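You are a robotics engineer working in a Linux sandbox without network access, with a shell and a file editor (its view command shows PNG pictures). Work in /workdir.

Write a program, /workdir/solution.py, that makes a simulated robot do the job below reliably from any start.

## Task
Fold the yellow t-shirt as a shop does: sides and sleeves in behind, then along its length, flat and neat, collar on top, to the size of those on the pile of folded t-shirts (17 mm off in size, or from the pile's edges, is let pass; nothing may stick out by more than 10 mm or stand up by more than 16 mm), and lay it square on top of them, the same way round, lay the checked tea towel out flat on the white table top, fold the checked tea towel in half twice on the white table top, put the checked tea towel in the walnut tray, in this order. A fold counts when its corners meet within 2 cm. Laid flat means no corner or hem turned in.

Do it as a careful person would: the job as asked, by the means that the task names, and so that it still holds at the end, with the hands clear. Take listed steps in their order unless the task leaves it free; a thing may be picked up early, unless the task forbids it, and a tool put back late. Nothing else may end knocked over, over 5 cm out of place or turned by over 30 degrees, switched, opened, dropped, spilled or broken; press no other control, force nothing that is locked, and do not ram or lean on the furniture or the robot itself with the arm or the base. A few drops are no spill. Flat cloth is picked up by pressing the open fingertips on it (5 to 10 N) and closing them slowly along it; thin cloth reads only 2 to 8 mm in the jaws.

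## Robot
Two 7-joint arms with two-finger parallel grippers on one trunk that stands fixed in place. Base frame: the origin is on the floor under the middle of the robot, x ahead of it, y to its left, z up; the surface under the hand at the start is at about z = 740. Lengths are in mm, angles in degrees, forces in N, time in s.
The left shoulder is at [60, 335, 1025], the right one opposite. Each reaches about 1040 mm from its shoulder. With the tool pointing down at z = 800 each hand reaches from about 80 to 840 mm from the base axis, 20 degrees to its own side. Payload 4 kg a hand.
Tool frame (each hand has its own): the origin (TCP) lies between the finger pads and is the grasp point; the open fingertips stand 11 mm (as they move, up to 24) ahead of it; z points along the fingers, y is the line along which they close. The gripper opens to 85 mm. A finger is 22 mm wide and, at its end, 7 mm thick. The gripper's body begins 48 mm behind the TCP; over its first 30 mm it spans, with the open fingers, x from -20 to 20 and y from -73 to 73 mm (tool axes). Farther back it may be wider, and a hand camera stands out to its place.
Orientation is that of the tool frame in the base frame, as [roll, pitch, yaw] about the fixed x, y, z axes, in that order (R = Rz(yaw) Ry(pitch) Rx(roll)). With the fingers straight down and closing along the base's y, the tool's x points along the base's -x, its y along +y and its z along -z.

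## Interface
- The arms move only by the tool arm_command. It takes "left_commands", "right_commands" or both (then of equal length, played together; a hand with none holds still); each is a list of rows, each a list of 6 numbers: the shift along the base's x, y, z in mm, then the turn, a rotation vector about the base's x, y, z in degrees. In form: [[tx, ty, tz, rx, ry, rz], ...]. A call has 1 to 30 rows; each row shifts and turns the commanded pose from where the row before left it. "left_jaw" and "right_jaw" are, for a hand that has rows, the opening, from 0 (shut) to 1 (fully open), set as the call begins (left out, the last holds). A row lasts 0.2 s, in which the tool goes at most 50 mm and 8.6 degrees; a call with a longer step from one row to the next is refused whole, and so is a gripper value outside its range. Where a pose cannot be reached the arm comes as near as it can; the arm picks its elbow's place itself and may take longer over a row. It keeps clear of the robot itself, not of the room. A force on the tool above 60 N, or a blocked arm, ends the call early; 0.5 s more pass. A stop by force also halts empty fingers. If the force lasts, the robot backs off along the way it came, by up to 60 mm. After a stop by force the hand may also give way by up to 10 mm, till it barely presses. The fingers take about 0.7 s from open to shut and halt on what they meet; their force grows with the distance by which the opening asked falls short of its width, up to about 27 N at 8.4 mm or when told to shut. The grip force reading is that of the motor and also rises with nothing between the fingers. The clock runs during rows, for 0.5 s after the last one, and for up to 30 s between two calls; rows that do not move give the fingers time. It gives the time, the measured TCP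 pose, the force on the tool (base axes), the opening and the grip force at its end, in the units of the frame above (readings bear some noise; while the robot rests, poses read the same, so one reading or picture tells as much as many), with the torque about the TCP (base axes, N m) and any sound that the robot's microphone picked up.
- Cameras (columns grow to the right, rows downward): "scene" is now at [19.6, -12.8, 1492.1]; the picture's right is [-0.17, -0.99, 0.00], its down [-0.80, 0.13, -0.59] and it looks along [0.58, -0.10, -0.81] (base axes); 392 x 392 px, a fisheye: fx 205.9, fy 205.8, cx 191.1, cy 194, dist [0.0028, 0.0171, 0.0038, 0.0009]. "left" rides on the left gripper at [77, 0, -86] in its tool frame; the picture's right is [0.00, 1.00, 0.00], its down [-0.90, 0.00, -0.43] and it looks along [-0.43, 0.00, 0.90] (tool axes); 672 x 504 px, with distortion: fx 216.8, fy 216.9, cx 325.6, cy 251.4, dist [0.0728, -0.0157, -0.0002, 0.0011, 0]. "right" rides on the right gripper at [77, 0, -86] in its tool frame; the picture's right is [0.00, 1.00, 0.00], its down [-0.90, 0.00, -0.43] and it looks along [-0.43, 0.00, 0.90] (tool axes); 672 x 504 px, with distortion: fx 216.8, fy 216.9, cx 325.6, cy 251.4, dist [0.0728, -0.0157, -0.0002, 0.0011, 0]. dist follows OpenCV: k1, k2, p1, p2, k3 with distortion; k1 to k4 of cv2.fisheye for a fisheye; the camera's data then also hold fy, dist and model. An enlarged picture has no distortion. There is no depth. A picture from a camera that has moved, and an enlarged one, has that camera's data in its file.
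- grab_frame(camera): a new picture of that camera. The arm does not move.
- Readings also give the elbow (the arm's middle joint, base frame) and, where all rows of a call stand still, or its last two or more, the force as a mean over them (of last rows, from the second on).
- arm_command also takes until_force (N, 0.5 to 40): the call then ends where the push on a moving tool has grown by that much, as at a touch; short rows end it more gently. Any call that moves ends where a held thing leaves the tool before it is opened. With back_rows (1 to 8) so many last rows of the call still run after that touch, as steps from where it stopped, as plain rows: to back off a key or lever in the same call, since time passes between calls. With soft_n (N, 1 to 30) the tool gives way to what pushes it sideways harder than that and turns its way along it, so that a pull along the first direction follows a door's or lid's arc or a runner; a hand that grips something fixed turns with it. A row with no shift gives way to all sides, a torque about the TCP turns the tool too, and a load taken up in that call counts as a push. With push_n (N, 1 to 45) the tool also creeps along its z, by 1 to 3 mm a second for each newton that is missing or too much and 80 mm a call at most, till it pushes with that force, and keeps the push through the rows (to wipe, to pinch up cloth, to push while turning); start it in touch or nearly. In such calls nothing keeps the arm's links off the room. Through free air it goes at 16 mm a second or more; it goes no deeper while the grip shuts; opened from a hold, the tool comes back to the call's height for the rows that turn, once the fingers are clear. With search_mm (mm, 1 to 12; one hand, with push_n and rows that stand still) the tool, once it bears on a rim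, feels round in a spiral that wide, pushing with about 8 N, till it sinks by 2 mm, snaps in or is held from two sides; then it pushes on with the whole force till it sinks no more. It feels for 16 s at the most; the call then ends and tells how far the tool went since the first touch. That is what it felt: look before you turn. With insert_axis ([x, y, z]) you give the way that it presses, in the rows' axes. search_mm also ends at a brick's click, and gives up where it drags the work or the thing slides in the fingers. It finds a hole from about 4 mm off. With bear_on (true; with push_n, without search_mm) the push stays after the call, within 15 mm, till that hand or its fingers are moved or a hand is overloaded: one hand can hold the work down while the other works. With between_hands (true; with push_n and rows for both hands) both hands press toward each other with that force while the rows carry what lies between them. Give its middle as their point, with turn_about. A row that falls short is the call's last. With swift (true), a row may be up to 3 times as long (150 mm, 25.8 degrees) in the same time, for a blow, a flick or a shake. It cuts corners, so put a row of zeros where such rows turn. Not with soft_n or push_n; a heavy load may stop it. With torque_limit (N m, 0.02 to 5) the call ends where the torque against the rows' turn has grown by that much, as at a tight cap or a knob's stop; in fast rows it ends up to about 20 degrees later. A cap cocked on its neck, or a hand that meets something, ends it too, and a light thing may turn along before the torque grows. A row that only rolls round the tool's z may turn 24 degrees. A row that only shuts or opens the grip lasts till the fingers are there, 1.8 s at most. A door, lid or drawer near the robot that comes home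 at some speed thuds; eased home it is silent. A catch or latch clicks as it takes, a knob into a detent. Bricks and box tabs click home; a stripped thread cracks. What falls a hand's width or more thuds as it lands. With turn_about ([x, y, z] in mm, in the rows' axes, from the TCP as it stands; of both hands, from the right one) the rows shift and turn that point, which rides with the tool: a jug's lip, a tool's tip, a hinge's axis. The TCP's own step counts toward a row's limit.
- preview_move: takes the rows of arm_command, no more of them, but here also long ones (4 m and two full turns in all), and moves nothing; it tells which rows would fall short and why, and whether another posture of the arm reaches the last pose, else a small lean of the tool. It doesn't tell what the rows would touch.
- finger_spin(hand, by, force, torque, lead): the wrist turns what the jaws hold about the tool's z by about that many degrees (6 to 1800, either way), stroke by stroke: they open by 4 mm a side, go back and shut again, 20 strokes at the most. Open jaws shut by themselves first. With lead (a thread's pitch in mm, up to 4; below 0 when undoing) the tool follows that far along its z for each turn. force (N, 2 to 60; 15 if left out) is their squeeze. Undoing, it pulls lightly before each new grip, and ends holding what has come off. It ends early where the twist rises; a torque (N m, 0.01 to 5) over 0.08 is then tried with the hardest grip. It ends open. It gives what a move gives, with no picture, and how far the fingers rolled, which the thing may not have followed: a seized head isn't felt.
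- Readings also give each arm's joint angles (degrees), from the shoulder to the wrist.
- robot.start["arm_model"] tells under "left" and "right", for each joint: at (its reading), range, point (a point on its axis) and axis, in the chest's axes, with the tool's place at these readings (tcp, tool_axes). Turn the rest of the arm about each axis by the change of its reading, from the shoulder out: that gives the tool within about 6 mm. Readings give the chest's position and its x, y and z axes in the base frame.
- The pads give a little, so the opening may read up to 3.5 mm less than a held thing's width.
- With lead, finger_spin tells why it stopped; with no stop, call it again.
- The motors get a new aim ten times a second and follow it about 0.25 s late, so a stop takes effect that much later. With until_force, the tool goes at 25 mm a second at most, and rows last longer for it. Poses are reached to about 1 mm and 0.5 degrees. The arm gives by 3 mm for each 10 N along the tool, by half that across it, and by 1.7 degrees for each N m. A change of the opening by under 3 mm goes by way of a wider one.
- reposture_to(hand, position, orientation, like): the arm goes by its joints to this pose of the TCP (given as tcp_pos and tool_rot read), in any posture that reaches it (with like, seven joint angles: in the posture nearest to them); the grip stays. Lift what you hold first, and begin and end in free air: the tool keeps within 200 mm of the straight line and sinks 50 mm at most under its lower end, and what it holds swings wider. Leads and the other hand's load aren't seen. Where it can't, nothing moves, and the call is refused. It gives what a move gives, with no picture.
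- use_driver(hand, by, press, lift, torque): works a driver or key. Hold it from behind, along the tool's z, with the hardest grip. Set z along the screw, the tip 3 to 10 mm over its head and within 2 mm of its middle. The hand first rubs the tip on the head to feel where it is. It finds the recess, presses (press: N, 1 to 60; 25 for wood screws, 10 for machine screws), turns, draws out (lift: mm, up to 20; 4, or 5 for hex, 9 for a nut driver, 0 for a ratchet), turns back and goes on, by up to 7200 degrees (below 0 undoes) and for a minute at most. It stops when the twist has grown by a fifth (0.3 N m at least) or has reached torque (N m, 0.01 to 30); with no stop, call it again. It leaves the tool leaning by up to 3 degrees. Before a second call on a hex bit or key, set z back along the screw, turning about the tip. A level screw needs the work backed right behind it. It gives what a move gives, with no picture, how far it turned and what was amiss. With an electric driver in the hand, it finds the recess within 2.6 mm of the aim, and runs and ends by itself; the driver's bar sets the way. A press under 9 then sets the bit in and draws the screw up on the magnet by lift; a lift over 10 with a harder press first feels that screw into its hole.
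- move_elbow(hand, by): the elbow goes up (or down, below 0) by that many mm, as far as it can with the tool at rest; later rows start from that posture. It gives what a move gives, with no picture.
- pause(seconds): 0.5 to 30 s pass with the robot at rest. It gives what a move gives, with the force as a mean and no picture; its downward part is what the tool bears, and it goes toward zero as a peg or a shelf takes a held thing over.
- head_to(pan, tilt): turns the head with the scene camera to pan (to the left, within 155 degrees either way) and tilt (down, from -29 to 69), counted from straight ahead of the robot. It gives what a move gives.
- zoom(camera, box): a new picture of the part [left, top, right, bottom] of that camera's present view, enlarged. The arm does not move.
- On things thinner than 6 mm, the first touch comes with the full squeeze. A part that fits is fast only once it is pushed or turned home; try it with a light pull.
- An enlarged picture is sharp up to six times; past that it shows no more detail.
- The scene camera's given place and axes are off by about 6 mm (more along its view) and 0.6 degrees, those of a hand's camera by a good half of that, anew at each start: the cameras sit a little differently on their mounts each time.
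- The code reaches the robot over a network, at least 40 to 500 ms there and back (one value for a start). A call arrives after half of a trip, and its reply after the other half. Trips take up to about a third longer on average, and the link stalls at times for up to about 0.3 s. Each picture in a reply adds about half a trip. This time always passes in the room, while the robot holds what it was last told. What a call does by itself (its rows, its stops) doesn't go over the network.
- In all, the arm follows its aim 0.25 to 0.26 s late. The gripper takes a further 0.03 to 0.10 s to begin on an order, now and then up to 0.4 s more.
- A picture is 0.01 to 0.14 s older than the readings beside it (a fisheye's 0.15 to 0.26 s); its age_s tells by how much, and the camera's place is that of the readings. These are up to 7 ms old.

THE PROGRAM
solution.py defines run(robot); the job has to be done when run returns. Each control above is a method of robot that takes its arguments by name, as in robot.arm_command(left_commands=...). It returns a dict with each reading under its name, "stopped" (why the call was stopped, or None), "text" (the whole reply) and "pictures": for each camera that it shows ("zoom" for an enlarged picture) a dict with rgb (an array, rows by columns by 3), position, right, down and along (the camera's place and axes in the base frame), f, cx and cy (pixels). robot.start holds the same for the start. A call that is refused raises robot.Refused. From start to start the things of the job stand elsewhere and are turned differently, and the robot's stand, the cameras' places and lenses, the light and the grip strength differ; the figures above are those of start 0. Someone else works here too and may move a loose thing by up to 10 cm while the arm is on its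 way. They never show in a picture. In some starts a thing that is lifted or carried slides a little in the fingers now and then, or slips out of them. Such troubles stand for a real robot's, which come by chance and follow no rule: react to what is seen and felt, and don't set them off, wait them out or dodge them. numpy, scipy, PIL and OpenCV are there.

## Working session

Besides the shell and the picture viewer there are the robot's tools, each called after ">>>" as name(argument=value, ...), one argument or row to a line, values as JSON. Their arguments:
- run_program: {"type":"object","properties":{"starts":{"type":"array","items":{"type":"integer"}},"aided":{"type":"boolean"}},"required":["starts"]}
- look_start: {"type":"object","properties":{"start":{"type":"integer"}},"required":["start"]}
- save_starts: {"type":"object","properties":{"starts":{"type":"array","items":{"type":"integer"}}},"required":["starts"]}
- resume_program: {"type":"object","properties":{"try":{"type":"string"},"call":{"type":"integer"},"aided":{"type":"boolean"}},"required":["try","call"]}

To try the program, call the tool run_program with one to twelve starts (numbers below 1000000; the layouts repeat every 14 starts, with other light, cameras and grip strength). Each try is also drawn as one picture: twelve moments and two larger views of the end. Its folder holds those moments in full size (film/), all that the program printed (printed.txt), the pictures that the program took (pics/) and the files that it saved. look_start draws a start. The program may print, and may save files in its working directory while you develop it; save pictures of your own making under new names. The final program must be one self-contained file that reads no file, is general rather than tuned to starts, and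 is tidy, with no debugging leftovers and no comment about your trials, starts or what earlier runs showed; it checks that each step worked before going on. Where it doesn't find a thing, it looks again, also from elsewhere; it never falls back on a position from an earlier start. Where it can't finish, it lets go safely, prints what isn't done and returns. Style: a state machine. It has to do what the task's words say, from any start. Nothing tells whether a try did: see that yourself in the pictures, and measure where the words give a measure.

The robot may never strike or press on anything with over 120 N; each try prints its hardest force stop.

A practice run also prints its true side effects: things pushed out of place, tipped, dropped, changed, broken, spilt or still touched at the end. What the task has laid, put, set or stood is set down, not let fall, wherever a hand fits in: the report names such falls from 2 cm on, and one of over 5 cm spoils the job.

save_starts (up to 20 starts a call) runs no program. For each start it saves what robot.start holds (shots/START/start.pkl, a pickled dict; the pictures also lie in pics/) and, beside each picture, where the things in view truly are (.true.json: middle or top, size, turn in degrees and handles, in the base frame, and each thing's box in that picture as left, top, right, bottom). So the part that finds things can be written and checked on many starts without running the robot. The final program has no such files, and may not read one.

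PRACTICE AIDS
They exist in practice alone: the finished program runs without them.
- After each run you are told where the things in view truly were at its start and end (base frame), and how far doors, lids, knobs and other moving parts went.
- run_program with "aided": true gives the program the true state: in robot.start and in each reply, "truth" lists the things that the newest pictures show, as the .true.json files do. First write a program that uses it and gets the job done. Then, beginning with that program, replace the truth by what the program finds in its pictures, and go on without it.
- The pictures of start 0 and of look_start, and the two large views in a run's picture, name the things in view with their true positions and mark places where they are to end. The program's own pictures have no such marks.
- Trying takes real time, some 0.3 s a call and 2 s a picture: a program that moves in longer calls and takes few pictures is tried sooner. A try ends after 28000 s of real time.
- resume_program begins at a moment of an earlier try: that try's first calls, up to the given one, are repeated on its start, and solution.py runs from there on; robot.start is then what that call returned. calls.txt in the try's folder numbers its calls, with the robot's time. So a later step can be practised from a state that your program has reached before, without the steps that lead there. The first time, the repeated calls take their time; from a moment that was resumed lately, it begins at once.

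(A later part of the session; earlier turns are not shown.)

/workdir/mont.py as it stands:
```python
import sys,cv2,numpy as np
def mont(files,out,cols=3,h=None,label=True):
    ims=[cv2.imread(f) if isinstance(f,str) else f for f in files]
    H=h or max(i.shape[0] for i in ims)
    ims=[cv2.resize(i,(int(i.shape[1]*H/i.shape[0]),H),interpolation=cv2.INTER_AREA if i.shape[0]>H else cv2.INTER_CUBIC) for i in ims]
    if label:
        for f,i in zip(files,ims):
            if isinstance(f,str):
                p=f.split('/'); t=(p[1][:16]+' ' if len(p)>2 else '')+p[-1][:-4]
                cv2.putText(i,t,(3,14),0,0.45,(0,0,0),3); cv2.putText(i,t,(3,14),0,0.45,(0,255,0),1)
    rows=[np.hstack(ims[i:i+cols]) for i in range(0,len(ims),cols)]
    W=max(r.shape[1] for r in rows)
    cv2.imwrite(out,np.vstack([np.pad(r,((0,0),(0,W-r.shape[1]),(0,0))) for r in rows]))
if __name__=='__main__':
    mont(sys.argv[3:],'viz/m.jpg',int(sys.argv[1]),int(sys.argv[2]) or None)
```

>>> run_program(
  starts=[308,309,310,311,312,313,314,315,316,317,318,319],
  aided=false,
)

```text
start 308: the program ran to its end; ended at 957 s after 484 calls; force stops 0; side effects: none; picture: runs/029_start308/film.png
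truly, at the start (base frame, mm): yellow t-shirt middle [770.0, 341.0, 773.0], its own corners (two of the hem, then the upper outer ends) [[714.0, 265.0, 742.0], [701.0, 441.0, 745.0], [769.0, 410.0, 741.0], [772.0, 320.0, 741.0]], the middle of its top edge [790.0, 405.0, 742.0], 18% lying open; checked tea towel middle [521.0, 357.0, 759.0], its own corners [[471.0, 359.0, 741.0], [431.0, 288.0, 762.0], [631.0, 350.0, 744.0], [615.0, 474.0, 741.0]], 22% lying open; white table top top [699.0, -40.0, 740.0], turned 90.0 degrees; linen tray top [647.0, -79.0, 746.0], turned 111.0 degrees; nylon collar middle [424.0, 635.0, 745.0], turned -90.0 degrees; long brass spacer middle [569.0, 658.0, 773.0], turned -90.0 degrees; domed nut middle [359.0, 645.0, 751.0], turned -90.0 degrees; long brass spacer middle [569.0, 708.0, 773.0], turned -90.0 degrees; iron bridge middle [489.0, 710.0, 748.0], turned -90.0 degrees; grind wheel middle [424.0, 710.0, 746.0], turned -90.0 degrees; thumb nut middle [359.0, 710.0, 746.0], turned -90.0 degrees; burr spindle middle [569.0, 760.0, 820.0], turned -90.0 degrees; pin block middle [569.0, 710.0, 752.0], turned -90.0 degrees
truly, at the end (base frame, mm): yellow t-shirt middle [616.0, -467.0, 793.0], its own corners (two of the hem, then the upper outer ends) [[521.0, -427.0, 792.0], [632.0, -376.0, 787.0], [554.0, -458.0, 795.0], [602.0, -418.0, 789.0]], the middle of its top edge [567.0, -361.0, 783.0], 31% lying open; checked tea towel middle [575.0, 12.0, 745.0], its own corners [[370.0, 149.0, 743.0], [418.0, -83.0, 747.0], [739.0, -137.0, 741.0], [764.0, 120.0, 741.0]], 78% lying open; white table top top [699.0, -40.0, 740.0], turned 90.0 degrees; linen tray top [883.0, -386.0, 746.0], turned 96.0 degrees; folded blue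 t-shirt middle [610.0, -453.0, 771.0], turned 30.0 degrees; folded green t-shirt middle [615.0, -447.0, 750.0], turned 29.0 degrees
lift_towel: the right hand is empty
<run_path>.Stop: time spread_towel

start 309: the program ran to its end; ended at 800 s after 426 calls; force stops 0; side effects: none; picture: runs/029_start309/film.png
truly, at the start (base frame, mm): yellow t-shirt middle [789.0, 308.0, 773.0], its own corners (two of the hem, then the upper outer ends) [[760.0, 218.0, 742.0], [692.0, 381.0, 745.0], [766.0, 373.0, 741.0], [798.0, 288.0, 741.0]], the middle of its top edge [788.0, 375.0, 742.0], 18% lying open; checked tea towel middle [507.0, 318.0, 759.0], its own corners [[465.0, 317.0, 741.0], [415.0, 255.0, 761.0], [617.0, 293.0, 741.0], [547.0, 455.0, 741.0]], 21% lying open; white table top top [699.0, -40.0, 740.0], turned 90.0 degrees; linen tray top [789.0, -297.0, 746.0], turned -3.0 degrees; nylon collar middle [424.0, 635.0, 745.0], turned -90.0 degrees; long brass spacer middle [569.0, 658.0, 773.0], turned -90.0 degrees; folded blue t-shirt middle [478.0, -412.0, 771.0], turned 4.0 degrees
truly, at the end (base frame, mm): yellow t-shirt middle [486.0, -421.0, 792.0], its own corners (two of the hem, then the upper outer ends) [[411.0, -332.0, 790.0], [517.0, -342.0, 788.0], [435.0, -376.0, 795.0], [500.0, -376.0, 787.0]], the middle of its top edge [474.0, -309.0, 783.0], 31% lying open; checked tea towel middle [798.0, -307.0, 750.0], its own corners [[912.0, -255.0, 748.0], [907.0, -244.0, 751.0], [906.0, -250.0, 758.0], [909.0, -255.0, 747.0]], 26% lying open; white table top top [699.0, -40.0, 740.0], turned 90.0 degrees; linen tray top [787.0, -296.0, 746.0], turned -3.0 degrees; folded blue t-shirt middle [484.0, -411.0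, 771.0], turned 5.0 degrees; domed nut middle [359.0, 645.0, 751.0], turned -90.0 degrees; nylon collar middle [424.0, 635.0, 745.0], turned -90.0 degrees; folded green t-shirt middle [485.0, -404.0, 750.0], turned 5.0 degrees; thumb nut middle [359.0, 710.0, 746.0], turned -90.0 degrees; grind wheel middle [424.0, 710.0, 746.0], turned -90.0 degrees; long brass spacer middle [569.0, 658.0, 773.0], turned -90.0 degrees; iron bridge middle [489.0, 710.0, 748.0], turned -90.0 degrees; long brass spacer middle [569.0, 708.0, 773.0], turned -90.0 degrees; thumb nut middle [359.0, 770.0, 746.0], turned -90.0 degrees; burr spindle middle [569.0, 760.0, 820.0], turned -90.0 degrees; coil spring middle [424.0, 780.0, 748.0], turned -90.0 degrees
lift_towel: the left hand is empty
The job is done.

start 310: the program ran to its end; ended at 894 s after 422 calls; force stops 0; side effects: none; picture: runs/029_start310/film.png
truly, at the start (base frame, mm): yellow t-shirt middle [799.0, 521.0, 773.0], its own corners (two of the hem, then the upper outer ends) [[773.0, 430.0, 742.0], [699.0, 591.0, 745.0], [774.0, 585.0, 741.0], [808.0, 502.0, 741.0]], the middle of its top edge [796.0, 588.0, 742.0], 18% lying open; checked tea towel middle [511.0, 478.0, 761.0], its own corners [[471.0, 524.0, 741.0], [406.0, 459.0, 750.0], [619.0, 474.0, 741.0], [613.0, 565.0, 741.0]], 20% lying open; white table top top [699.0, 110.0, 740.0], turned 90.0 degrees; linen tray top [693.0, 42.0, 746.0], turned -161.0 degrees; long brass spacer middle [569.0, 808.0, 773.0], turned -90.0 degrees; nylon collar middle [424.0, 785.0, 745.0], turned -90.0 degrees; long brass spacer middle [569.0, 858.0, 773.0], turned -90.0 degrees; domed nut middle [359.0, 795.0, 751.0], turned -90.0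 degrees; iron bridge middle [489.0, 860.0, 748.0], turned -90.0 degrees; pin block middle [569.0, 860.0, 752.0], turned -90.0 degrees; burr spindle middle [569.0, 910.0, 820.0], turned -90.0 degrees; grind wheel middle [424.0, 860.0, 746.0], turned -90.0 degrees; thumb nut middle [359.0, 860.0, 746.0], turned -90.0 degrees; walnut tray middle [693.0, 42.0, 755.0], turned -161.0 degrees
truly, at the end (base frame, mm): yellow t-shirt middle [604.0, -294.0, 793.0], its own corners (two of the hem, then the upper outer ends) [[524.0, -224.0, 790.0], [626.0, -201.0, 788.0], [560.0, -262.0, 791.0], [626.0, -245.0, 789.0]], the middle of its top edge [578.0, -175.0, 783.0], 31% lying open; checked tea towel middle [685.0, 45.0, 750.0], its own corners [[609.0, -57.0, 749.0], [612.0, -58.0, 753.0], [608.0, -53.0, 756.0], [609.0, -55.0, 747.0]], 26% lying open; white table top top [699.0, 110.0, 740.0], turned 90.0 degrees; linen tray top [690.0, 41.0, 746.0], turned -160.0 degrees; nylon collar middle [424.0, 785.0, 745.0], turned -90.0 degrees; domed nut middle [359.0, 795.0, 751.0], turned -90.0 degrees; folded blue t-shirt middle [588.0, -279.0, 771.0], turned 16.0 degrees; folded green t-shirt middle [589.0, -270.0, 750.0], turned 14.0 degrees; long brass spacer middle [569.0, 808.0, 773.0], turned -90.0 degrees; thumb nut middle [359.0, 860.0, 746.0], turned -90.0 degrees; grind wheel middle [424.0, 860.0, 746.0], turned -90.0 degrees
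The job is done.

start 311: the program ran to its end; ended at 904 s after 428 calls; force stops 0; side effects: none; picture: runs/029_start311/film.png
truly, at the start (base frame, mm): yellow t-shirt middle [796.0, 297.0, 773.0], its own corners (two of the hem, then the upper outer ends) [[748.0, 215.0, 742.0], [717.0, 389.0, 745.0], [788.0, 365.0, 741.0], [800.0, 276.0, 741.0]], the middle of its top edge [810.0, 363.0, 742.0], 18% lying open; checked tea towel middle [495.0, 273.0, 762.0], its own corners [[462.0, 291.0, 741.0], [395.0, 240.0, 761.0], [588.0, 250.0, 741.0], [592.0, 361.0, 741.0]], 19% lying open; white table top top [699.0, -90.0, 740.0], turned 90.0 degrees; linen tray top [769.0, -449.0, 746.0], turned -178.0 degrees; long brass spacer middle [569.0, 608.0, 773.0], turned -90.0 degrees; nylon collar middle [424.0, 585.0, 745.0], turned -90.0 degrees; long brass spacer middle [569.0, 658.0, 773.0], turned -90.0 degrees; domed nut middle [359.0, 595.0, 751.0], turned -90.0 degrees; iron bridge middle [489.0, 660.0, 748.0], turned -90.0 degrees; pin block middle [569.0, 660.0, 752.0], turned -90.0 degrees; burr spindle middle [569.0, 710.0, 820.0], turned -90.0 degrees; grind wheel middle [424.0, 660.0, 746.0], turned -90.0 degrees
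truly, at the end (base frame, mm): yellow t-shirt middle [772.0, 22.0, 747.0], its own corners (two of the hem, then the upper outer ends) [[833.0, 294.0, 749.0], [682.0, 54.0, 759.0], [838.0, -226.0, 757.0], [579.0, 115.0, 758.0]], the middle of its top edge [700.0, -117.0, 742.0], 57% lying open; checked tea towel middle [916.0, 354.0, 758.0], its own corners [[847.0, 370.0, 741.0], [783.0, 396.0, 764.0], [1040.0, 352.0, 741.0], [983.0, 459.0, 741.0]], 23% lying open; white table top top [699.0, -90.0, 740.0], turned 90.0 degrees; linen tray top [769.0, -449.0, 746.0], turned -178.0 degrees; walnut tray middle [769.0, -449.0, 755.0], turned -178.0 degrees; folded blue t-shirt middle [493.0, -458.0, 771.0], turned 5.0 degrees; folded green t-shirt middle [496.0, -451.0, 750.0], turned 5.0 degrees; long brass spacer middle [569.0, 608.0, 773.0], turned -90.0 degrees
<run_path>.Stop: time spread_shirt

start 312: the program ran to its end; ended at 950 s after 481 calls; force stops 0; side effects: none; picture: runs/029_start312/film.png
truly, at the start (base frame, mm): yellow t-shirt middle [786.0, 136.0, 773.0], its own corners (two of the hem, then the upper outer ends) [[733.0, 57.0, 742.0], [713.0, 233.0, 745.0], [782.0, 204.0, 741.0], [788.0, 114.0, 741.0]], the middle of its top edge [804.0, 200.0, 742.0], 18% lying open; checked tea towel middle [478.0, 133.0, 760.0], its own corners [[434.0, 178.0, 741.0], [358.0, 124.0, 756.0], [552.0, 70.0, 741.0], [599.0, 195.0, 741.0]], 21% lying open; white table top top [699.0, -190.0, 740.0], turned 90.0 degrees; linen tray top [726.0, -250.0, 746.0], turned -151.0 degrees; walnut tray middle [726.0, -250.0, 755.0], turned -151.0 degrees; long brass spacer middle [569.0, 508.0, 773.0], turned -90.0 degrees; nylon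 collar middle [424.0, 485.0, 745.0], turned -90.0 degrees; domed nut middle [359.0, 495.0, 751.0], turned -90.0 degrees; long brass spacer middle [569.0, 558.0, 773.0], turned -90.0 degrees
truly, at the end (base frame, mm): yellow t-shirt middle [558.0, -587.0, 793.0], its own corners (two of the hem, then the upper outer ends) [[497.0, -518.0, 789.0], [572.0, -499.0, 787.0], [499.0, -560.0, 795.0], [547.0, -554.0, 787.0]], the middle of its top edge [538.0, -472.0, 783.0], 30% lying open; checked tea towel middle [713.0, -241.0, 750.0], its own corners [[651.0, -352.0, 751.0], [654.0, -353.0, 753.0], [651.0, -347.0, 756.0], [650.0, -351.0, 748.0]], 26% lying open; white table top top [699.0, -190.0, 740.0], turned 90.0 degrees; linen tray top [720.0, -248.0, 746.0], turned 28.0 degrees; domed nut middle [359.0, 495.0, 751.0], turned -90.0 degrees; thumb nut middle [359.0, 560.0, 746.0], turned -90.0 degrees; grind wheel middle [424.0, 560.0, 746.0], turned -90.0 degrees; nylon collar middle [424.0, 485.0, 745.0], turned -90.0 degrees; thumb nut middle [359.0, 620.0, 746.0], turned -90.0 degrees; coil spring middle [424.0, 630.0, 748.0], turned -90.0 degrees; iron bridge middle [489.0, 560.0, 748.0], turned -90.0 degrees; burr spindle middle [569.0, 610.0, 820.0], turned -90.0 degrees; folded blue t-shirt middle [548.0, -578.0, 771.0], turned 14.0 degrees; long brass spacer middle [569.0, 508.0, 773.0], turned -90.0 degrees; long brass spacer middle [569.0, 558.0, 773.0], turned -90.0 degrees; folded green t-shirt middle [545.0, -568.0, 750.0], turned 10.0 degrees
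The job is done.

start 313: the program ran to its end; ended at 1035 s after 539 calls; force stops 0; side effects: none; picture: runs/029_start313/film.png
truly, at the start (base frame, mm): yellow t-shirt middle [809.0, 328.0, 773.0], its own corners (two of the hem, then the upper outer ends) [[732.0, 272.0, 742.0], [773.0, 444.0, 745.0], [828.0, 394.0, 741.0], [804.0, 307.0, 741.0]], the middle of its top edge [848.0, 383.0, 742.0], 18% lying open; checked tea towel middle [486.0, 343.0, 762.0], its own corners [[451.0, 363.0, 741.0], [388.0, 308.0, 766.0], [594.0, 322.0, 741.0], [571.0, 429.0, 741.0]], 19% lying open; white table top top [699.0, -40.0, 740.0], turned 90.0 degrees; linen tray top [580.0, -39.0, 746.0], turned -69.0 degrees; walnut tray middle [580.0, -39.0, 755.0], turned -69.0 degrees
truly, at the end (base frame, mm): yellow t-shirt middle [594.0, -393.0, 792.0], its own corners (two of the hem, then the upper outer ends) [[543.0, -300.0, 790.0], [678.0, -310.0, 785.0], [551.0, -359.0, 795.0], [623.0, -351.0, 787.0]], the middle of its top edge [599.0, -275.0, 783.0], 31% lying open; checked tea towel middle [575.0, -42.0, 750.0], its own corners [[680.0, -110.0, 747.0], [669.0, -121.0, 765.0], [677.0, -111.0, 765.0], [668.0, -107.0, 759.0]], 26% lying open; white table top top [699.0, -40.0, 740.0], turned 90.0 degrees; linen tray top [580.0, -39.0, 746.0], turned -69.0 degrees; domed nut middle [359.0, 645.0, 751.0], turned -90.0 degrees; nylon collar middle [424.0, 635.0, 745.0], turned -90.0 degrees; thumb nut middle [359.0, 710.0, 746.0], turned -90.0 degrees; grind wheel middle [424.0, 710.0, 746.0], turned -90.0 degrees; long brass spacer middle [569.0, 658.0, 773.0], turned -90.0 degrees; iron bridge middle [489.0, 710.0, 748.0], turned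 -90.0 degrees; folded blue t-shirt middle [589.0, -374.0, 771.0], turned 0.0 degrees; long brass spacer middle [569.0, 708.0, 773.0], turned -90.0 degrees; thumb nut middle [359.0, 770.0, 746.0], turned -90.0 degrees; folded green t-shirt middle [598.0, -368.0, 750.0], turned -3.0 degrees; burr spindle middle [569.0, 760.0, 820.0], turned -90.0 degrees; coil spring middle [424.0, 780.0, 748.0], turned -90.0 degrees
lift_towel: the left hand is empty
The job is done.

start 314: the program ran to its end; ended at 770 s after 451 calls; force stops 0; side effects: none; picture: runs/029_start314/film.png
truly, at the start (base frame, mm): yellow t-shirt middle [794.0, 323.0, 773.0], its own corners (two of the hem, then the upper outer ends) [[741.0, 244.0, 742.0], [721.0, 420.0, 745.0], [790.0, 391.0, 741.0], [796.0, 301.0, 741.0]], the middle of its top edge [812.0, 387.0, 742.0], 18% lying open; checked tea towel middle [484.0, 241.0, 759.0], its own corners [[447.0, 248.0, 741.0], [401.0, 181.0, 762.0], [587.0, 233.0, 741.0], [574.0, 331.0, 741.0]], 20% lying open; white table top top [699.0, -90.0, 740.0], turned 90.0 degrees; linen tray top [738.0, -184.0, 746.0], turned 23.0 degrees; nylon collar middle [424.0, 585.0, 745.0], turned -90.0 degrees; long brass spacer middle [569.0, 608.0, 773.0], turned -90.0 degrees; domed nut middle [359.0, 595.0, 751.0], turned -90.0 degrees
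truly, at the end (base frame, mm): yellow t-shirt middle [522.0, -543.0, 793.0], its own corners (two of the hem, then the upper outer ends) [[486.0, -447.0, 792.0], [584.0, -478.0, 786.0], [488.0, -484.0, 795.0], [550.0, -508.0, 792.0]], the middle of its top edge [542.0, -427.0, 783.0], 31% lying open; checked tea towel middle [730.0, -182.0, 750.0], its own corners [[664.0, -290.0, 748.0], [661.0, -289.0, 753.0], [655.0, -283.0, 756.0], [664.0, -287.0, 747.0]], 26% lying open; white table top top [699.0, -90.0, 740.0], turned 90.0 degrees; linen tray top [738.0, -185.0, 746.0], turned 23.0 degrees; domed nut middle [359.0, 595.0, 751.0], turned -90.0 degrees; nylon collar middle [424.0, 585.0, 745.0], turned -90.0 degrees; folded blue t-shirt middle [522.0, -528.0, 771.0], turned -11.0 degrees; folded green t-shirt middle [533.0, -524.0, 750.0], turned -13.0 degrees; thumb nut middle [359.0, 660.0, 746.0], turned -90.0 degrees; grind wheel middle [424.0, 660.0, 746.0], turned -90.0 degrees; long brass spacer middle [569.0, 608.0, 773.0], turned -90.0 degrees; iron bridge middle [489.0, 660.0, 748.0], turned -90.0 degrees; thumb nut middle [359.0, 720.0, 746.0], turned -90.0 degrees; long brass spacer middle [569.0, 658.0, 773.0], turned -90.0 degrees; burr spindle middle [569.0, 710.0, 820.0], turned -90.0 degrees; coil spring middle [424.0, 730.0, 748.0], turned -90.0 degrees
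The job is done.

start 315: the program ran to its end; ended at 1181 s after 559 calls; force stops 0; side effects: none; picture: runs/029_start315/film.png
truly, at the start (base frame, mm): yellow t-shirt middle [778.0, 440.0, 773.0], its own corners (two of the hem, then the upper outer ends) [[727.0, 360.0, 742.0], [703.0, 535.0, 745.0], [773.0, 508.0, 741.0], [782.0, 419.0, 741.0]], the middle of its top edge [795.0, 505.0, 742.0], 19% lying open; checked tea towel middle [536.0, 351.0, 763.0], its own corners [[489.0, 358.0, 741.0], [454.0, 304.0, 774.0], [639.0, 329.0, 741.0], [611.0, 456.0, 743.0]], 20% lying open; white table top top [699.0, 10.0, 740.0], turned 90.0 degrees; linen tray top [788.0, -356.0, 746.0], turned 76.0 degrees; long brass spacer middle [569.0, 708.0, 773.0], turned -90.0 degrees; nylon collar middle [424.0, 685.0, 745.0], turned -90.0 degrees; folded blue t-shirt middle [511.0, -268.0, 771.0], turned -2.0 degrees; folded green t-shirt middle [522.0, -258.0, 750.0], turned -5.0 degrees; domed nut middle [359.0, 695.0, 751.0], turned -90.0 degrees; long brass spacer middle [569.0, 758.0, 773.0], turned -90.0 degrees; iron bridge middle [489.0, 760.0, 748.0], turned -90.0 degrees; grind wheel middle [424.0, 760.0, 746.0], turned -90.0 degrees; pin block middle [569.0, 760.0, 752.0], turned -90.0 degrees; burr spindle middle [569.0, 810.0, 820.0], turned -90.0 degrees; thumb nut middle [359.0, 760.0, 746.0], turned -90.0 degrees; coil spring middle [424.0, 830.0, 748.0], turned -90.0 degrees
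truly, at the end (base frame, mm): yellow t-shirt middle [520.0, -285.0, 793.0], its own corners (two of the hem, then the upper outer ends) [[472.0, -194.0, 789.0], [576.0, -193.0, 787.0], [472.0, -239.0, 795.0], [510.0, -259.0, 787.0]], the middle of its top edge [528.0, -170.0, 783.0], 30% lying open; checked tea towel middle [775.0, -356.0, 750.0], its own corners [[809.0, -477.0, 761.0], [820.0, -468.0, 751.0], [815.0, -475.0, 753.0], [815.0, -477.0, 755.0]], 26% lying open; white table top top [699.0, 10.0, 740.0], turned 90.0 degrees; linen tray top [787.0, -354.0, 746.0], turned 76.0 degrees; domed nut middle [359.0, 695.0, 751.0], turned -90.0 degrees; nylon collar middle [424.0, 685.0, 745.0], turned -90.0 degrees; long brass spacer middle [569.0, 708.0, 773.0], turned -90.0 degrees; thumb nut middle [359.0, 760.0, 746.0], turned -90.0 degrees; grind wheel middle [424.0, 760.0, 746.0], turned -90.0 degrees; folded blue t-shirt middle [512.0, -272.0, 771.0], turned 0.0 degrees; iron bridge middle [489.0, 760.0, 748.0], turned -90.0 degrees; long brass spacer middle [569.0, 758.0, 773.0], turned -90.0 degrees; folded green t-shirt middle [519.0, -266.0, 750.0], turned -1.0 degrees; thumb nut middle [359.0, 820.0, 746.0], turned -90.0 degrees; burr spindle middle [569.0, 810.0, 820.0], turned -90.0 degrees; pin block middle [569.0, 760.0, 752.0], turned -90.0 degrees
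lift_towel: the right hand is empty
The job is done.

start 316: the program ran to its end; ended at 931 s after 455 calls; force stops 0; side effects: none; picture: runs/029_start316/film.png
truly, at the start (base frame, mm): yellow t-shirt middle [787.0, 250.0, 773.0], its own corners (two of the hem, then the upper outer ends) [[760.0, 159.0, 742.0], [688.0, 320.0, 745.0], [762.0, 314.0, 741.0], [796.0, 231.0, 741.0]], the middle of its top edge [784.0, 317.0, 742.0], 18% lying open; checked tea towel middle [509.0, 303.0, 759.0], its own corners [[443.0, 346.0, 741.0], [424.0, 243.0, 773.0], [615.0, 311.0, 741.0], [603.0, 406.0, 741.0]], 20% lying open; white table top top [699.0, -90.0, 740.0], turned 90.0 degrees; linen tray top [760.0, -308.0, 746.0], turned 77.0 degrees
truly, at the end (base frame, mm): yellow t-shirt middle [498.0, -519.0, 792.0], its own corners (two of the hem, then the upper outer ends) [[430.0, -436.0, 790.0], [537.0, -436.0, 786.0], [454.0, -479.0, 794.0], [522.0, -482.0, 787.0]], the middle of its top edge [489.0, -404.0, 783.0], 30% lying open; checked tea towel middle [747.0, -306.0, 750.0], its own corners [[785.0, -424.0, 747.0], [778.0, -409.0, 762.0], [794.0, -424.0, 755.0], [790.0, -421.0, 752.0]], 26% lying open; white table top top [699.0, -90.0, 740.0], turned 90.0 degrees; linen tray top [759.0, -307.0, 746.0], turned 78.0 degrees; folded blue t-shirt middle [499.0, -507.0, 771.0], turned 3.0 degrees; domed nut middle [359.0, 595.0, 751.0], turned -90.0 degrees; nylon collar middle [424.0, 585.0, 745.0], turned -90.0 degrees; folded green t-shirt middle [502.0, -499.0, 750.0], turned 2.0 degrees; thumb nut middle [359.0, 660.0, 746.0], turned -90.0 degrees; grind wheel middle [424.0, 660.0, 746.0], turned -90.0 degrees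; long brass spacer middle [569.0, 608.0, 773.0], turned -90.0 degrees; iron bridge middle [489.0, 660.0, 748.0], turned -90.0 degrees; thumb nut middle [359.0, 720.0, 746.0], turned -90.0 degrees; long brass spacer middle [569.0, 658.0, 773.0], turned -90.0 degrees; burr spindle middle [569.0, 710.0, 820.0], turned -90.0 degrees; coil spring middle [424.0, 730.0, 748.0], turned -90.0 degrees
lift_towel: the left hand is empty
The job is done.

start 317: the program ran to its end; ended at 1138 s after 617 calls; force stops 0; side effects: none; picture: runs/029_start317/film.png
truly, at the start (base frame, mm): yellow t-shirt middle [785.0, 367.0, 773.0], its own corners (two of the hem, then the upper outer ends) [[745.0, 281.0, 742.0], [699.0, 452.0, 745.0], [771.0, 434.0, 741.0], [791.0, 346.0, 741.0]], the middle of its top edge [793.0, 434.0, 742.0], 18% lying open; checked tea towel middle [487.0, 364.0, 759.0], its own corners [[434.0, 378.0, 741.0], [409.0, 295.0, 760.0], [585.0, 378.0, 741.0], [564.0, 489.0, 741.0]], 20% lying open; white table top top [699.0, -40.0, 740.0], turned 90.0 degrees; linen tray top [684.0, -15.0, 746.0], turned 107.0 degrees; nylon collar middle [424.0, 635.0, 745.0], turned -90.0 degrees; long brass spacer middle [569.0, 658.0, 773.0], turned -90.0 degrees; domed nut middle [359.0, 645.0, 751.0], turned -90.0 degrees; long brass spacer middle [569.0, 708.0, 773.0], turned -90.0 degrees; grind wheel middle [424.0, 710.0, 746.0], turned -90.0 degrees; iron bridge middle [489.0, 710.0, 748.0], turned -90.0 degrees; walnut tray middle [684.0, -15.0, 755.0], turned 107.0 degrees; thumb nut middle [359.0, 710.0, 746.0], turned -90.0 degrees
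truly, at the end (base frame, mm): yellow t-shirt middle [587.0, -356.0, 792.0], its own corners (two of the hem, then the upper outer ends) [[516.0, -284.0, 790.0], [600.0, -265.0, 787.0], [527.0, -322.0, 795.0], [604.0, -307.0, 789.0]], the middle of its top edge [551.0, -245.0, 783.0], 31% lying open; checked tea towel middle [674.0, -17.0, 750.0], its own corners [[770.0, -97.0, 747.0], [765.0, -96.0, 764.0], [769.0, -94.0, 763.0], [753.0, -85.0, 754.0]], 26% lying open; white table top top [699.0, -40.0, 740.0], turned 90.0 degrees; linen tray top [680.0, -15.0, 746.0], turned 107.0 degrees; domed nut middle [359.0, 645.0, 751.0], turned -90.0 degrees; nylon collar middle [424.0, 635.0, 745.0], turned -90.0 degrees; thumb nut middle [359.0, 710.0, 746.0], turned -90.0 degrees; grind wheel middle [424.0, 710.0, 746.0], turned -90.0 degrees; long brass spacer middle [569.0, 658.0, 773.0], turned -90.0 degrees; iron bridge middle [489.0, 710.0, 748.0], turned -90.0 degrees; long brass spacer middle [569.0, 708.0, 773.0], turned -90.0 degrees; folded blue t-shirt middle [585.0, -344.0, 771.0], turned 15.0 degrees; thumb nut middle [359.0, 770.0, 746.0], turned -90.0 degrees; burr spindle middle [569.0, 760.0, 820.0], turned -90.0 degrees; coil spring middle [424.0, 780.0, 748.0], turned -90.0 degrees; pin block middle [569.0, 710.0, 752.0], turned -90.0 degrees
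The job is done.

start 318: the program ran to its end; ended at 1351 s after 738 calls; force stops 0; side effects: none; picture: runs/029_start318/film.png
truly, at the start (base frame, mm): yellow t-shirt middle [787.0, 184.0, 773.0], its own corners (two of the hem, then the upper outer ends) [[732.0, 106.0, 742.0], [716.0, 282.0, 745.0], [784.0, 252.0, 741.0], [789.0, 162.0, 741.0]], the middle of its top edge [806.0, 248.0, 742.0], 19% lying open; checked tea towel middle [515.0, 209.0, 759.0], its own corners [[477.0, 230.0, 741.0], [399.0, 187.0, 755.0], [622.0, 153.0, 741.0], [654.0, 277.0, 741.0]], 23% lying open; white table top top [699.0, -190.0, 740.0], turned 90.0 degrees; linen tray top [558.0, -193.0, 746.0], turned 8.0 degrees; walnut tray middle [558.0, -193.0, 755.0], turned 8.0 degrees; long brass spacer middle [569.0, 508.0, 773.0], turned -90.0 degrees; nylon collar middle [424.0, 485.0, 745.0], turned -90.0 degrees; domed nut middle [359.0, 495.0, 751.0], turned -90.0 degrees; long brass spacer middle [569.0, 558.0, 773.0], turned -90.0 degrees
truly, at the end (base frame, mm): yellow t-shirt middle [574.0, -565.0, 792.0], its own corners (two of the hem, then the upper outer ends) [[489.0, -506.0, 790.0], [613.0, -460.0, 788.0], [524.0, -547.0, 794.0], [586.0, -524.0, 791.0]], the middle of its top edge [521.0, -459.0, 783.0], 31% lying open; checked tea towel middle [556.0, -185.0, 750.0], its own corners [[464.0, -267.0, 747.0], [460.0, -268.0, 752.0], [459.0, -272.0, 748.0], [469.0, -270.0, 747.0]], 26% lying open; white table top top [699.0, -190.0, 740.0], turned 90.0 degrees; linen tray top [556.0, -194.0, 746.0], turned 8.0 degrees; domed nut middle [359.0, 495.0, 751.0], turned -90.0 degrees; thumb nut middle [359.0, 560.0, 746.0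], turned -90.0 degrees; grind wheel middle [424.0, 560.0, 746.0], turned -90.0 degrees; nylon collar middle [424.0, 485.0, 745.0], turned -90.0 degrees; thumb nut middle [359.0, 620.0, 746.0], turned -90.0 degrees; coil spring middle [424.0, 630.0, 748.0], turned -90.0 degrees; iron bridge middle [489.0, 560.0, 748.0], turned -90.0 degrees; burr spindle middle [569.0, 610.0, 820.0], turned -90.0 degrees; long brass spacer middle [569.0, 508.0, 773.0], turned -90.0 degrees; long brass spacer middle [569.0, 558.0, 773.0], turned -90.0 degrees; folded blue t-shirt middle [566.0, -551.0, 771.0], turned 22.0 degrees; pin block middle [569.0, 560.0, 752.0], turned -90.0 degrees
The job is done.

start 319: the program ran to its end; ended at 733 s after 387 calls; force stops 0; side effects: none; picture: runs/029_start319/film.png
truly, at the start (base frame, mm): yellow t-shirt middle [773.0, 509.0, 773.0], its own corners (two of the hem, then the upper outer ends) [[725.0, 428.0, 742.0], [695.0, 602.0, 745.0], [765.0, 577.0, 741.0], [777.0, 488.0, 741.0]], the middle of its top edge [787.0, 575.0, 742.0], 18% lying open; checked tea towel middle [486.0, 433.0, 760.0], its own corners [[441.0, 463.0, 741.0], [382.0, 403.0, 765.0], [561.0, 391.0, 741.0], [590.0, 528.0, 741.0]], 23% lying open; white table top top [699.0, 110.0, 740.0], turned 90.0 degrees; linen tray top [739.0, -219.0, 746.0], turned 90.0 degrees; folded blue t-shirt middle [475.0, -215.0, 771.0], turned 2.0 degrees; folded green t-shirt middle [481.0, -204.0, 750.0], turned 0.0 degrees
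truly, at the end (base frame, mm): yellow t-shirt middle [477.0, -225.0, 794.0], its own corners (two of the hem, then the upper outer ends) [[392.0, -150.0, 793.0], [543.0, -151.0, 787.0], [449.0, -182.0, 793.0], [484.0, -202.0, 787.0]], the middle of its top edge [467.0, -108.0, 783.0], 30% lying open; checked tea towel middle [732.0, -219.0, 750.0], its own corners [[801.0, -321.0, 752.0], [805.0, -322.0, 749.0], [804.0, -321.0, 747.0], [798.0, -325.0, 762.0]], 26% lying open; white table top top [699.0, 110.0, 740.0], turned 90.0 degrees; linen tray top [739.0, -217.0, 746.0], turned 90.0 degrees; nylon collar middle [424.0, 785.0, 745.0], turned -90.0 degrees; domed nut middle [359.0, 795.0, 751.0], turned -90.0 degrees; folded blue t-shirt middle [479.0, -217.0, 771.0], turned 3.0 degrees; folded green t-shirt middle [482.0, -209.0, 750.0], turned 3.0 degrees; long brass spacer middle [569.0, 808.0, 773.0], turned -90.0 degrees; thumb nut middle [359.0, 860.0, 746.0], turned -90.0 degrees; grind wheel middle [424.0, 860.0, 746.0], turned -90.0 degrees
The job is done.
```

```bash
cd /workdir; for r in runs/029_*; do echo "== $r"; grep -E "^(STATE|FAULT|SETBACK)" $r/log.txt | awk '{if($1=="STATE"){printf "%s ", substr($2,1,2) substr($2,index($2,"_")+1,2); s=$6; t=$8} else printf "[%s] ", $0} END{print "\n sim",s,"real",t}' | sed 's/spto //g; s/spsh //g'; done
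```

```text
== runs/029_start308
susu patr patr lish lish lish fofi fose fepi foon chsh [FAULT folded shirt] clpi clpi repi repi shou lish lish lish lish lish lish lish fofi fose fepi foon chsh repi repi lito [SETBACK lift_towel the right hand is empty] lito lito 
 sim 957.4 real 6389
== runs/029_start309
susu patr patr lish lish lish fofi fose fepi foon chsh repi repi lito [SETBACK lift_towel the left hand is empty] lito lito smto smto edto hato chfo edto edto quto chfo edto fetr fetr edto lotr chto retr retr 
 sim 796.1 real 3586
== runs/029_start310
susu patr patr lish lish lish fofi fose fepi foon chsh repi repi lito lito lito lito lito smto edto hato chfo edto edto quto chfo edto fetr fetr edto lotr chto retr retr 
 sim 888.5 real 3547
== runs/029_start311
susu patr lish lish lish fofi fose fepi foon chsh [FAULT folded shirt] clpi clpi repi repi shou lish lish lish lish lish lish lish shou lish lish lish lish lish 
 sim 904.3 real 6494
== runs/029_start312
susu patr patr lish lish lish fofi fose fepi foon chsh repi repi lito lito smto smto smto lito smto smto edto hato chfo edto edto quto chfo edto fetr fetr edto lotr chto retr retr 
 sim 944.8 real 4100
== runs/029_start313
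susu patr patr lish lish lish fofi fose fepi foon chsh repi repi lito lito lito [SETBACK lift_towel the left hand is empty] lito lito lito lito smto smto lito smto smto edto hato chfo edto edto quto chfo edto fetr fetr edto lotr chto retr retr 
 sim 1030.8 real 4450
== runs/029_start314
susu patr patr lish lish lish fofi fose fepi foon chsh repi repi lito lito smto lito smto smto edto hato chfo edto edto quto chfo edto edto fetr fetr edto lotr chto retr retr 
 sim 765.6 real 3369
== runs/029_start315
susu patr lish lish lish fofi fose fepi foon chsh repi repi lito lito lito [SETBACK lift_towel the right hand is empty] lito lito lito lito lito smto smto smto lito smto edto hato chfo edto edto quto chfo edto fetr fetr edto lotr chto retr retr 
 sim 1175.8 real 4615
== runs/029_start316
susu patr patr lish lish lish fofi fose fepi foon chsh repi repi lito [SETBACK lift_towel the left hand is empty] lito lito lito smto lito smto edto hato chfo edto edto quto chfo edto fetr fetr edto lotr chto retr retr 
 sim 925.4 real 3696
== runs/029_start317
susu patr patr lish lish lish fofi fose fepi foon chsh repi repi lito lito lito lito smto lito smto smto lito smto lito smto smto edto edto hato chfo edto edto quto chfo edto fetr fetr edto lotr chto retr retr 
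 sim 1133.2 real 4366
== runs/029_start318
susu patr patr lish lish lish fofi fose fepi foon chsh repi repi lito lito smto lito lito lito smto smto smto lito smto lito smto smto lito smto lito smto edto hato chfo edto edto quto chfo edto fetr fetr edto lotr chto retr retr 
 sim 1346.7 real 5343
== runs/029_start319
susu patr lish lish lish fofi fose fepi foon chsh repi repi lito lito lito shto smto edto hato chfo edto edto quto chfo edto fetr fetr edto lotr chto retr retr 
 sim 728.5 real 3097
```

```bash
cd /workdir; python3 mont.py 7 270 runs/029_start311/v*.jpg; grep -E "^(STATE|FAULT|SETBACK|NOTE|SPAN|PIC)" runs/029_start311/log.txt | cut -c1-110 | tr '\n' '|'
```

```text
STATE survey call 2 sim 1.2 real 3|STATE park_tray call 22 sim 44.2 real 67|STATE spread_shirt call 25 sim 44.2 real 71|PIC 1 call 36|STATE lift_shirt call 36 sim 61.2 real 135|STATE spread_shirt call 44 sim 79.3 real 359|PIC 2 call 48|STATE lift_shirt call 48 sim 83.8 real 379|SPAN 287|STATE spread_shirt call 61 sim 119.1 real 769|PIC 3 call 67|STATE lift_shirt call 67 sim 123.0 real 786|SPAN 268|STATE spread_shirt call 82 sim 165.8 real 1219|PIC 4 call 88|STATE fold_first_side call 88 sim 168.9 real 1230|STATE fold_second_side call 110 sim 233.7 real 1702|PIC 5 call 116|NOTE first side [89, 89] 8 [443, 350] 113641|STATE fetch_pile call 125 sim 261.8 real 1906|PIC 6 call 130|NOTE strip [477, 175] 90 [438, 193] [178, 174] 6 8|NOTE pile [0, 3] 2|STATE fold_onto_pile call 143 sim 290.6 real 1954|STATE check_shirt call 158 sim 332.0 real 2261|PIC 7 call 161|NOTE packet [1, -4] [[4, 7], [-9, 11]] 2 3 0|FAULT folded shirt|PIC 8 call 163|STATE clear_pile call 163 sim 339.8 real 2275|PIC 9 call 166|STATE clear_pile call 178 sim 378.1 real 2866|PIC 10 call 182|STATE return_pile call 182 sim 381.9 real 2874|NOTE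 pile from home [-287, -7] -3|STATE return_pile call 191 sim 399.6 real 2908|NOTE pile from home [1, 1] 1|STATE shake_out_shirt call 195 sim 403.7 real 2917|PIC 11 call 198|STATE spread_shirt call 209 sim 439.0 real 3182|PIC 12 call 213|STATE lift_shirt call 213 sim 442.0 real 3191|SPAN 394|STATE spread_shirt call 224 sim 470.8 real 3468|PIC 13 call 228|STATE lift_shirt call 228 sim 474.6 real 3480|SPAN 435|STATE spread_shirt call 242 sim 509.2 real 3731|PIC 14 call 246|STATE lift_shirt call 246 sim 512.9 real 3740|SPAN 380|STATE spread_shirt call 261 sim 561.9 real 4199|PIC 15 call 265|STATE lift_shirt call 265 sim 566.0 real 4208|SPAN 424|STATE spread_shirt call 277 sim 597.9 real 4494|PIC 16 call 281|STATE lift_shirt call 281 sim 602.4 real 4508|SPAN 317|STATE spread_shirt call 292 sim 630.9 real 4762|PIC 17 call 298|STATE lift_shirt call 298 sim 635.0 real 4780|SPAN 261|STATE spread_shirt call 309 sim 662.9 real 5045|PIC 18 call 315|STATE lift_shirt call 315 sim 666.8 real 5061|SPAN 340|STATE spread_shirt call 328 sim 704.1 real 5375|PIC 19 call 334|STATE shake_out_shirt call 334 sim 708.2 real 5388|PIC 20 call 339|STATE spread_shirt call 348 sim 738.0 real 5485|PIC 21 call 352|STATE lift_shirt call 352 sim 740.7 real 5493|SPAN 433|STATE spread_shirt call 363 sim 769.1 real 5675|PIC 22 call 367|STATE lift_shirt call 367 sim 772.9 real 5687|SPAN 311|STATE spread_shirt call 378 sim 801.9 real 5878|PIC 23 call 384|STATE lift_shirt call 384 sim 806.6 real 5895|SPAN 277|STATE spread_shirt call 395 sim 835.0 real 6062|PIC 24 call 401|STATE lift_shirt call 401 sim 838.9 real 6077|SPAN 479|STATE spread_shirt call 412 sim 869.8 real 6265|PIC 25 call 416|STATE lift_shirt call 416 sim 873.5 real 6276|SPAN 512|STATE spread_shirt call 428 sim 904.3 real 6494|
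```

View /workdir/viz/m.jpg

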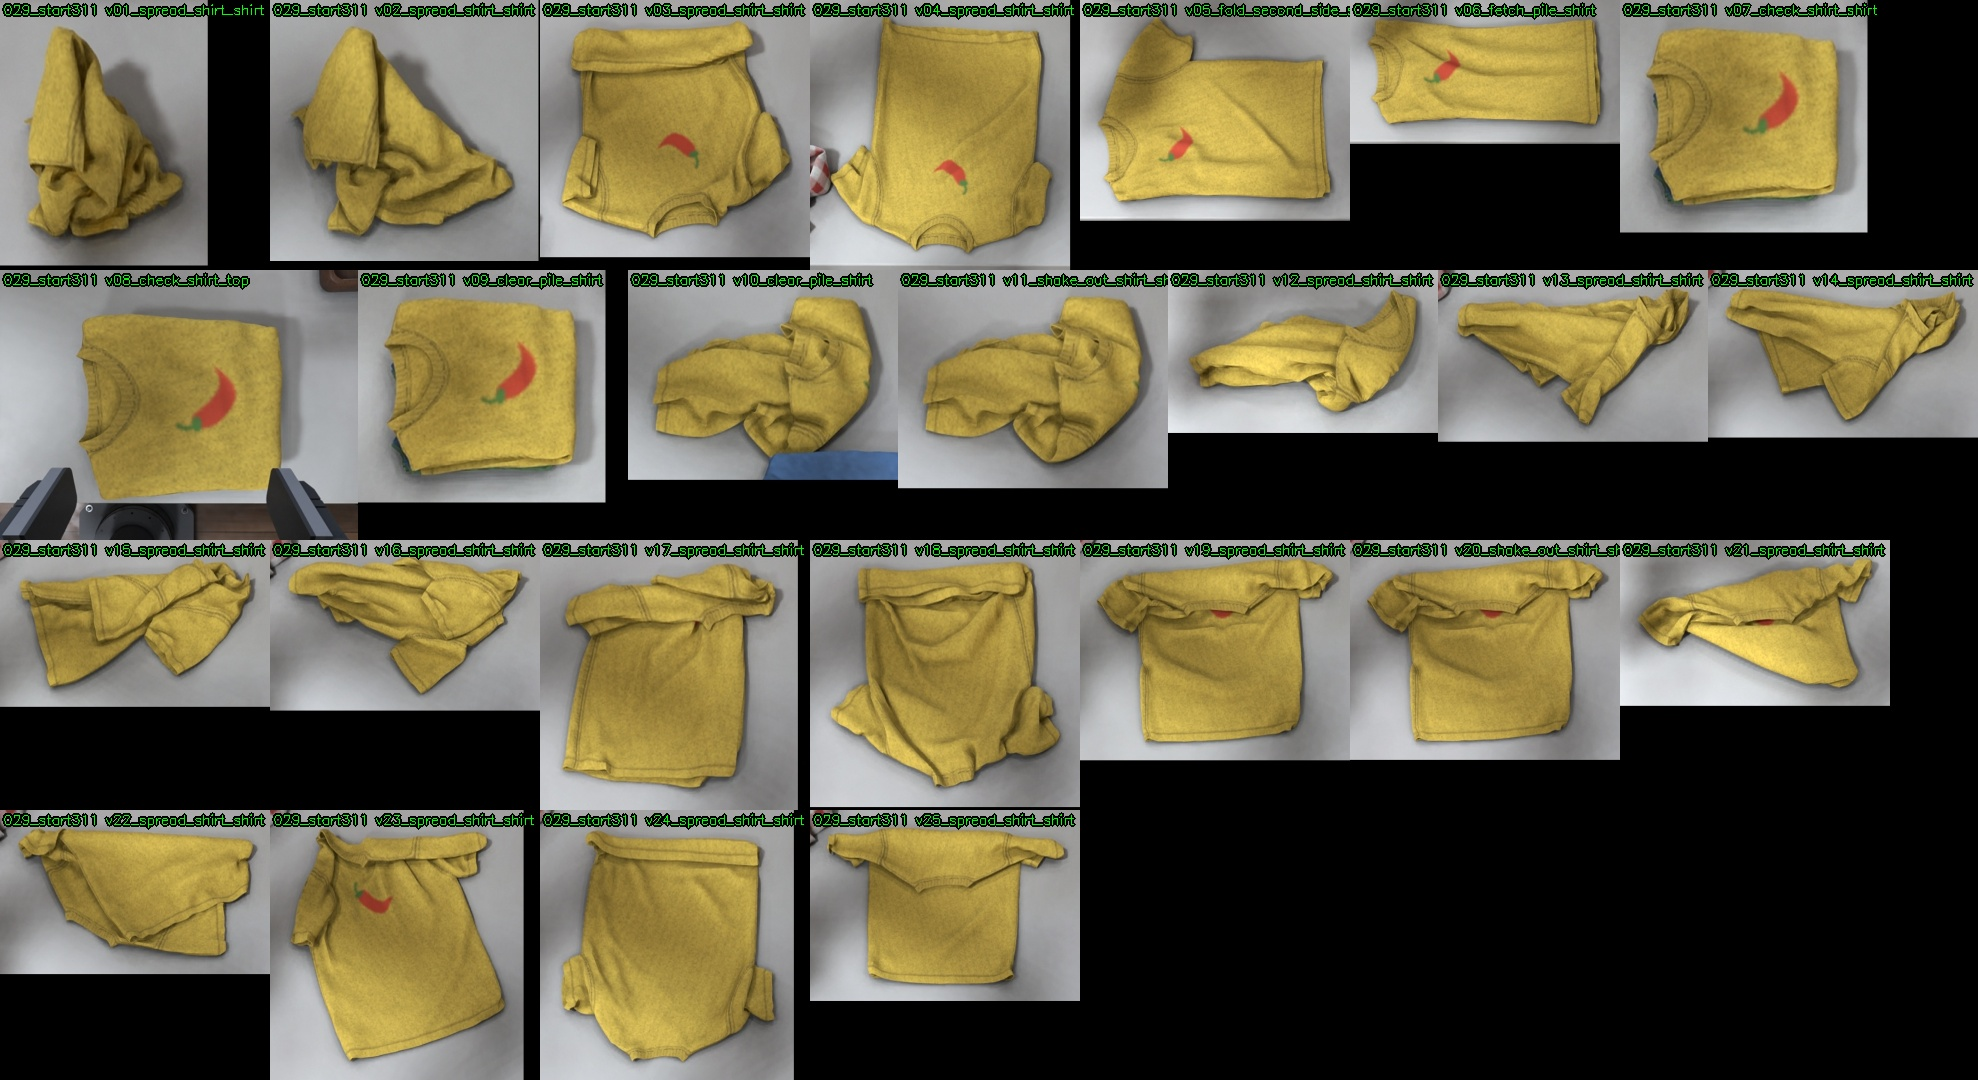

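```bash
cd /workdir; for r in runs/029_*; do echo "${r: -3} $(grep -E "^NOTE (strip|packet|first)" $r/log.txt | cut -c6- | tr '\n' '|')"; done; python3 mont.py 5 370 runs/029_*/v*check_shirt_top.jpg; cat dev/p.py
```

```text
308 first side [95, 91] 5 [439, 351] 114511|strip [486, 182] 90 [435, 193] [181, 179] 5 6|packet [1, 1] [[-10, 13], [-5, 12]] 4 5 0|first side [91, 98] 5 [434, 350] 113108|strip [483, 178] 91 [431, 195] [187, 183] 7 3|packet [0, -2] [[4, 3], [-5, 2]] 2 6 0|
309 first side [95, 88] 5 [438, 346] 113484|strip [478, 175] 89 [440, 193] [177, 183] 6 3|packet [5, -4] [[1, 11], [-4, 0]] 5 1 0|
310 first side [94, 92] 4 [435, 352] 113032|strip [512, 171] 97 [431, 194] [192, 169] 4 10|packet [3, 2] [[-3, -2], [-2, 8]] 1 1 0|
311 first side [89, 89] 8 [443, 350] 113641|strip [477, 175] 90 [438, 193] [178, 174] 6 8|packet [1, -4] [[4, 7], [-9, 11]] 2 3 0|
312 first side [98, 98] 6 [435, 357] 116514|strip [472, 160] 90 [432, 192] [183, 182] 7 2|packet [10, -4] [[-2, -9], [-2, 8]] 4 3 0|
313 first side [89, 91] 7 [437, 344] 110146|strip [509, 169] 97 [436, 194] [186, 185] 5 2|packet [2, 0] [[3, -1], [4, 1]] 3 3 0|
314 first side [93, 91] 4 [438, 348] 112293|strip [486, 175] 91 [435, 190] [183, 180] 4 4|packet [6, -1] [[-10, 5], [-5, 3]] 4 3 0|
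315 first side [92, 93] 6 [437, 348] 112196|strip [497, 182] 92 [433, 187] [179, 182] 2 2|packet [1, -2] [[-8, -9], [-5, 9]] 2 2 0|
316 first side [91, 94] 3 [438, 337] 109674|strip [477, 172] 91 [434, 189] [182, 182] 3 4|packet [7, -3] [[6, 6], [-7, 1]] 1 3 0|
317 first side [93, 92] 7 [440, 348] 112500|strip [500, 172] 95 [435, 193] [189, 176] 6 3|packet [9, -4] [[-1, 7], [-6, -6]] 4 2 0|
318 first side [89, 90] 6 [438, 344] 109352|strip [481, 155] 90 [435, 189] [184, 180] 3 2|packet [7, -3] [[-2, 6], [0, 1]] 4 2 0|
319 first side [92, 90] 7 [432, 335] 106356|strip [481, 169] 89 [431, 191] [180, 177] 6 7|packet [10, -5] [[-2, 15], [-3, 2]] 6 7 0|
import sys, glob, pickle, numpy as np, re
for d in sys.argv[1:]:
    L = open(d + '/log.txt').read()
    v = re.search(r'VARIANT (.{0,40})', L); out = [d[5:], v.group(1) if v and '{' not in v.group(1) else '']
    fs = sorted(glob.glob(d + '/v*_check_shirt_shirt.pkl')) + sorted(glob.glob(d + '/v*_return_pile_shirt.pkl'))[-1:]
    for m in re.findall(r'NOTE strip \[.*?\] \S+ (.*)', L)[-1:]: out.append('strip ' + m.replace(', ', ','))
    for f in fs:
        A = pickle.load(open(f, 'rb'))['all']
        if not A: continue
        s = A['yellow t-shirt']; p = A['folded blue t-shirt']
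        a = np.radians(p['yaw']); R = np.array([[np.cos(a), np.sin(a)], [-np.sin(a), np.cos(a)]])
        if 'return' in f: out.append('end top %d' % (s['top_z'] - 782)); continue
        loc = lambda q: (np.array(q)[..., :2] - p['centre'][:2]) @ R.T
        c = loc(s['corners']); c = c[np.argsort(c[:, 1])]; lo = c[:2][np.argsort(c[:2, 0])]; hi = c[2:][np.argsort(c[2:, 0])]
        r = lambda x: np.round(x).astype(int).tolist()
        out.append(f"\n   crease x{r(lo[:,0])} y{r(lo[:,1])} sh x{r(hi[:,0])} y{r(hi[:,1])} neck {r(loc(s['neck']))} hem y{r(loc(s['own_corners'])[:2,1])} top {s['top_z']-782:.0f}".replace(', ', ','))
    out += ['vis ' + m.replace(', ', ',') for m in re.findall(r'NOTE packet (.*)', L)]
    print(*out)
```

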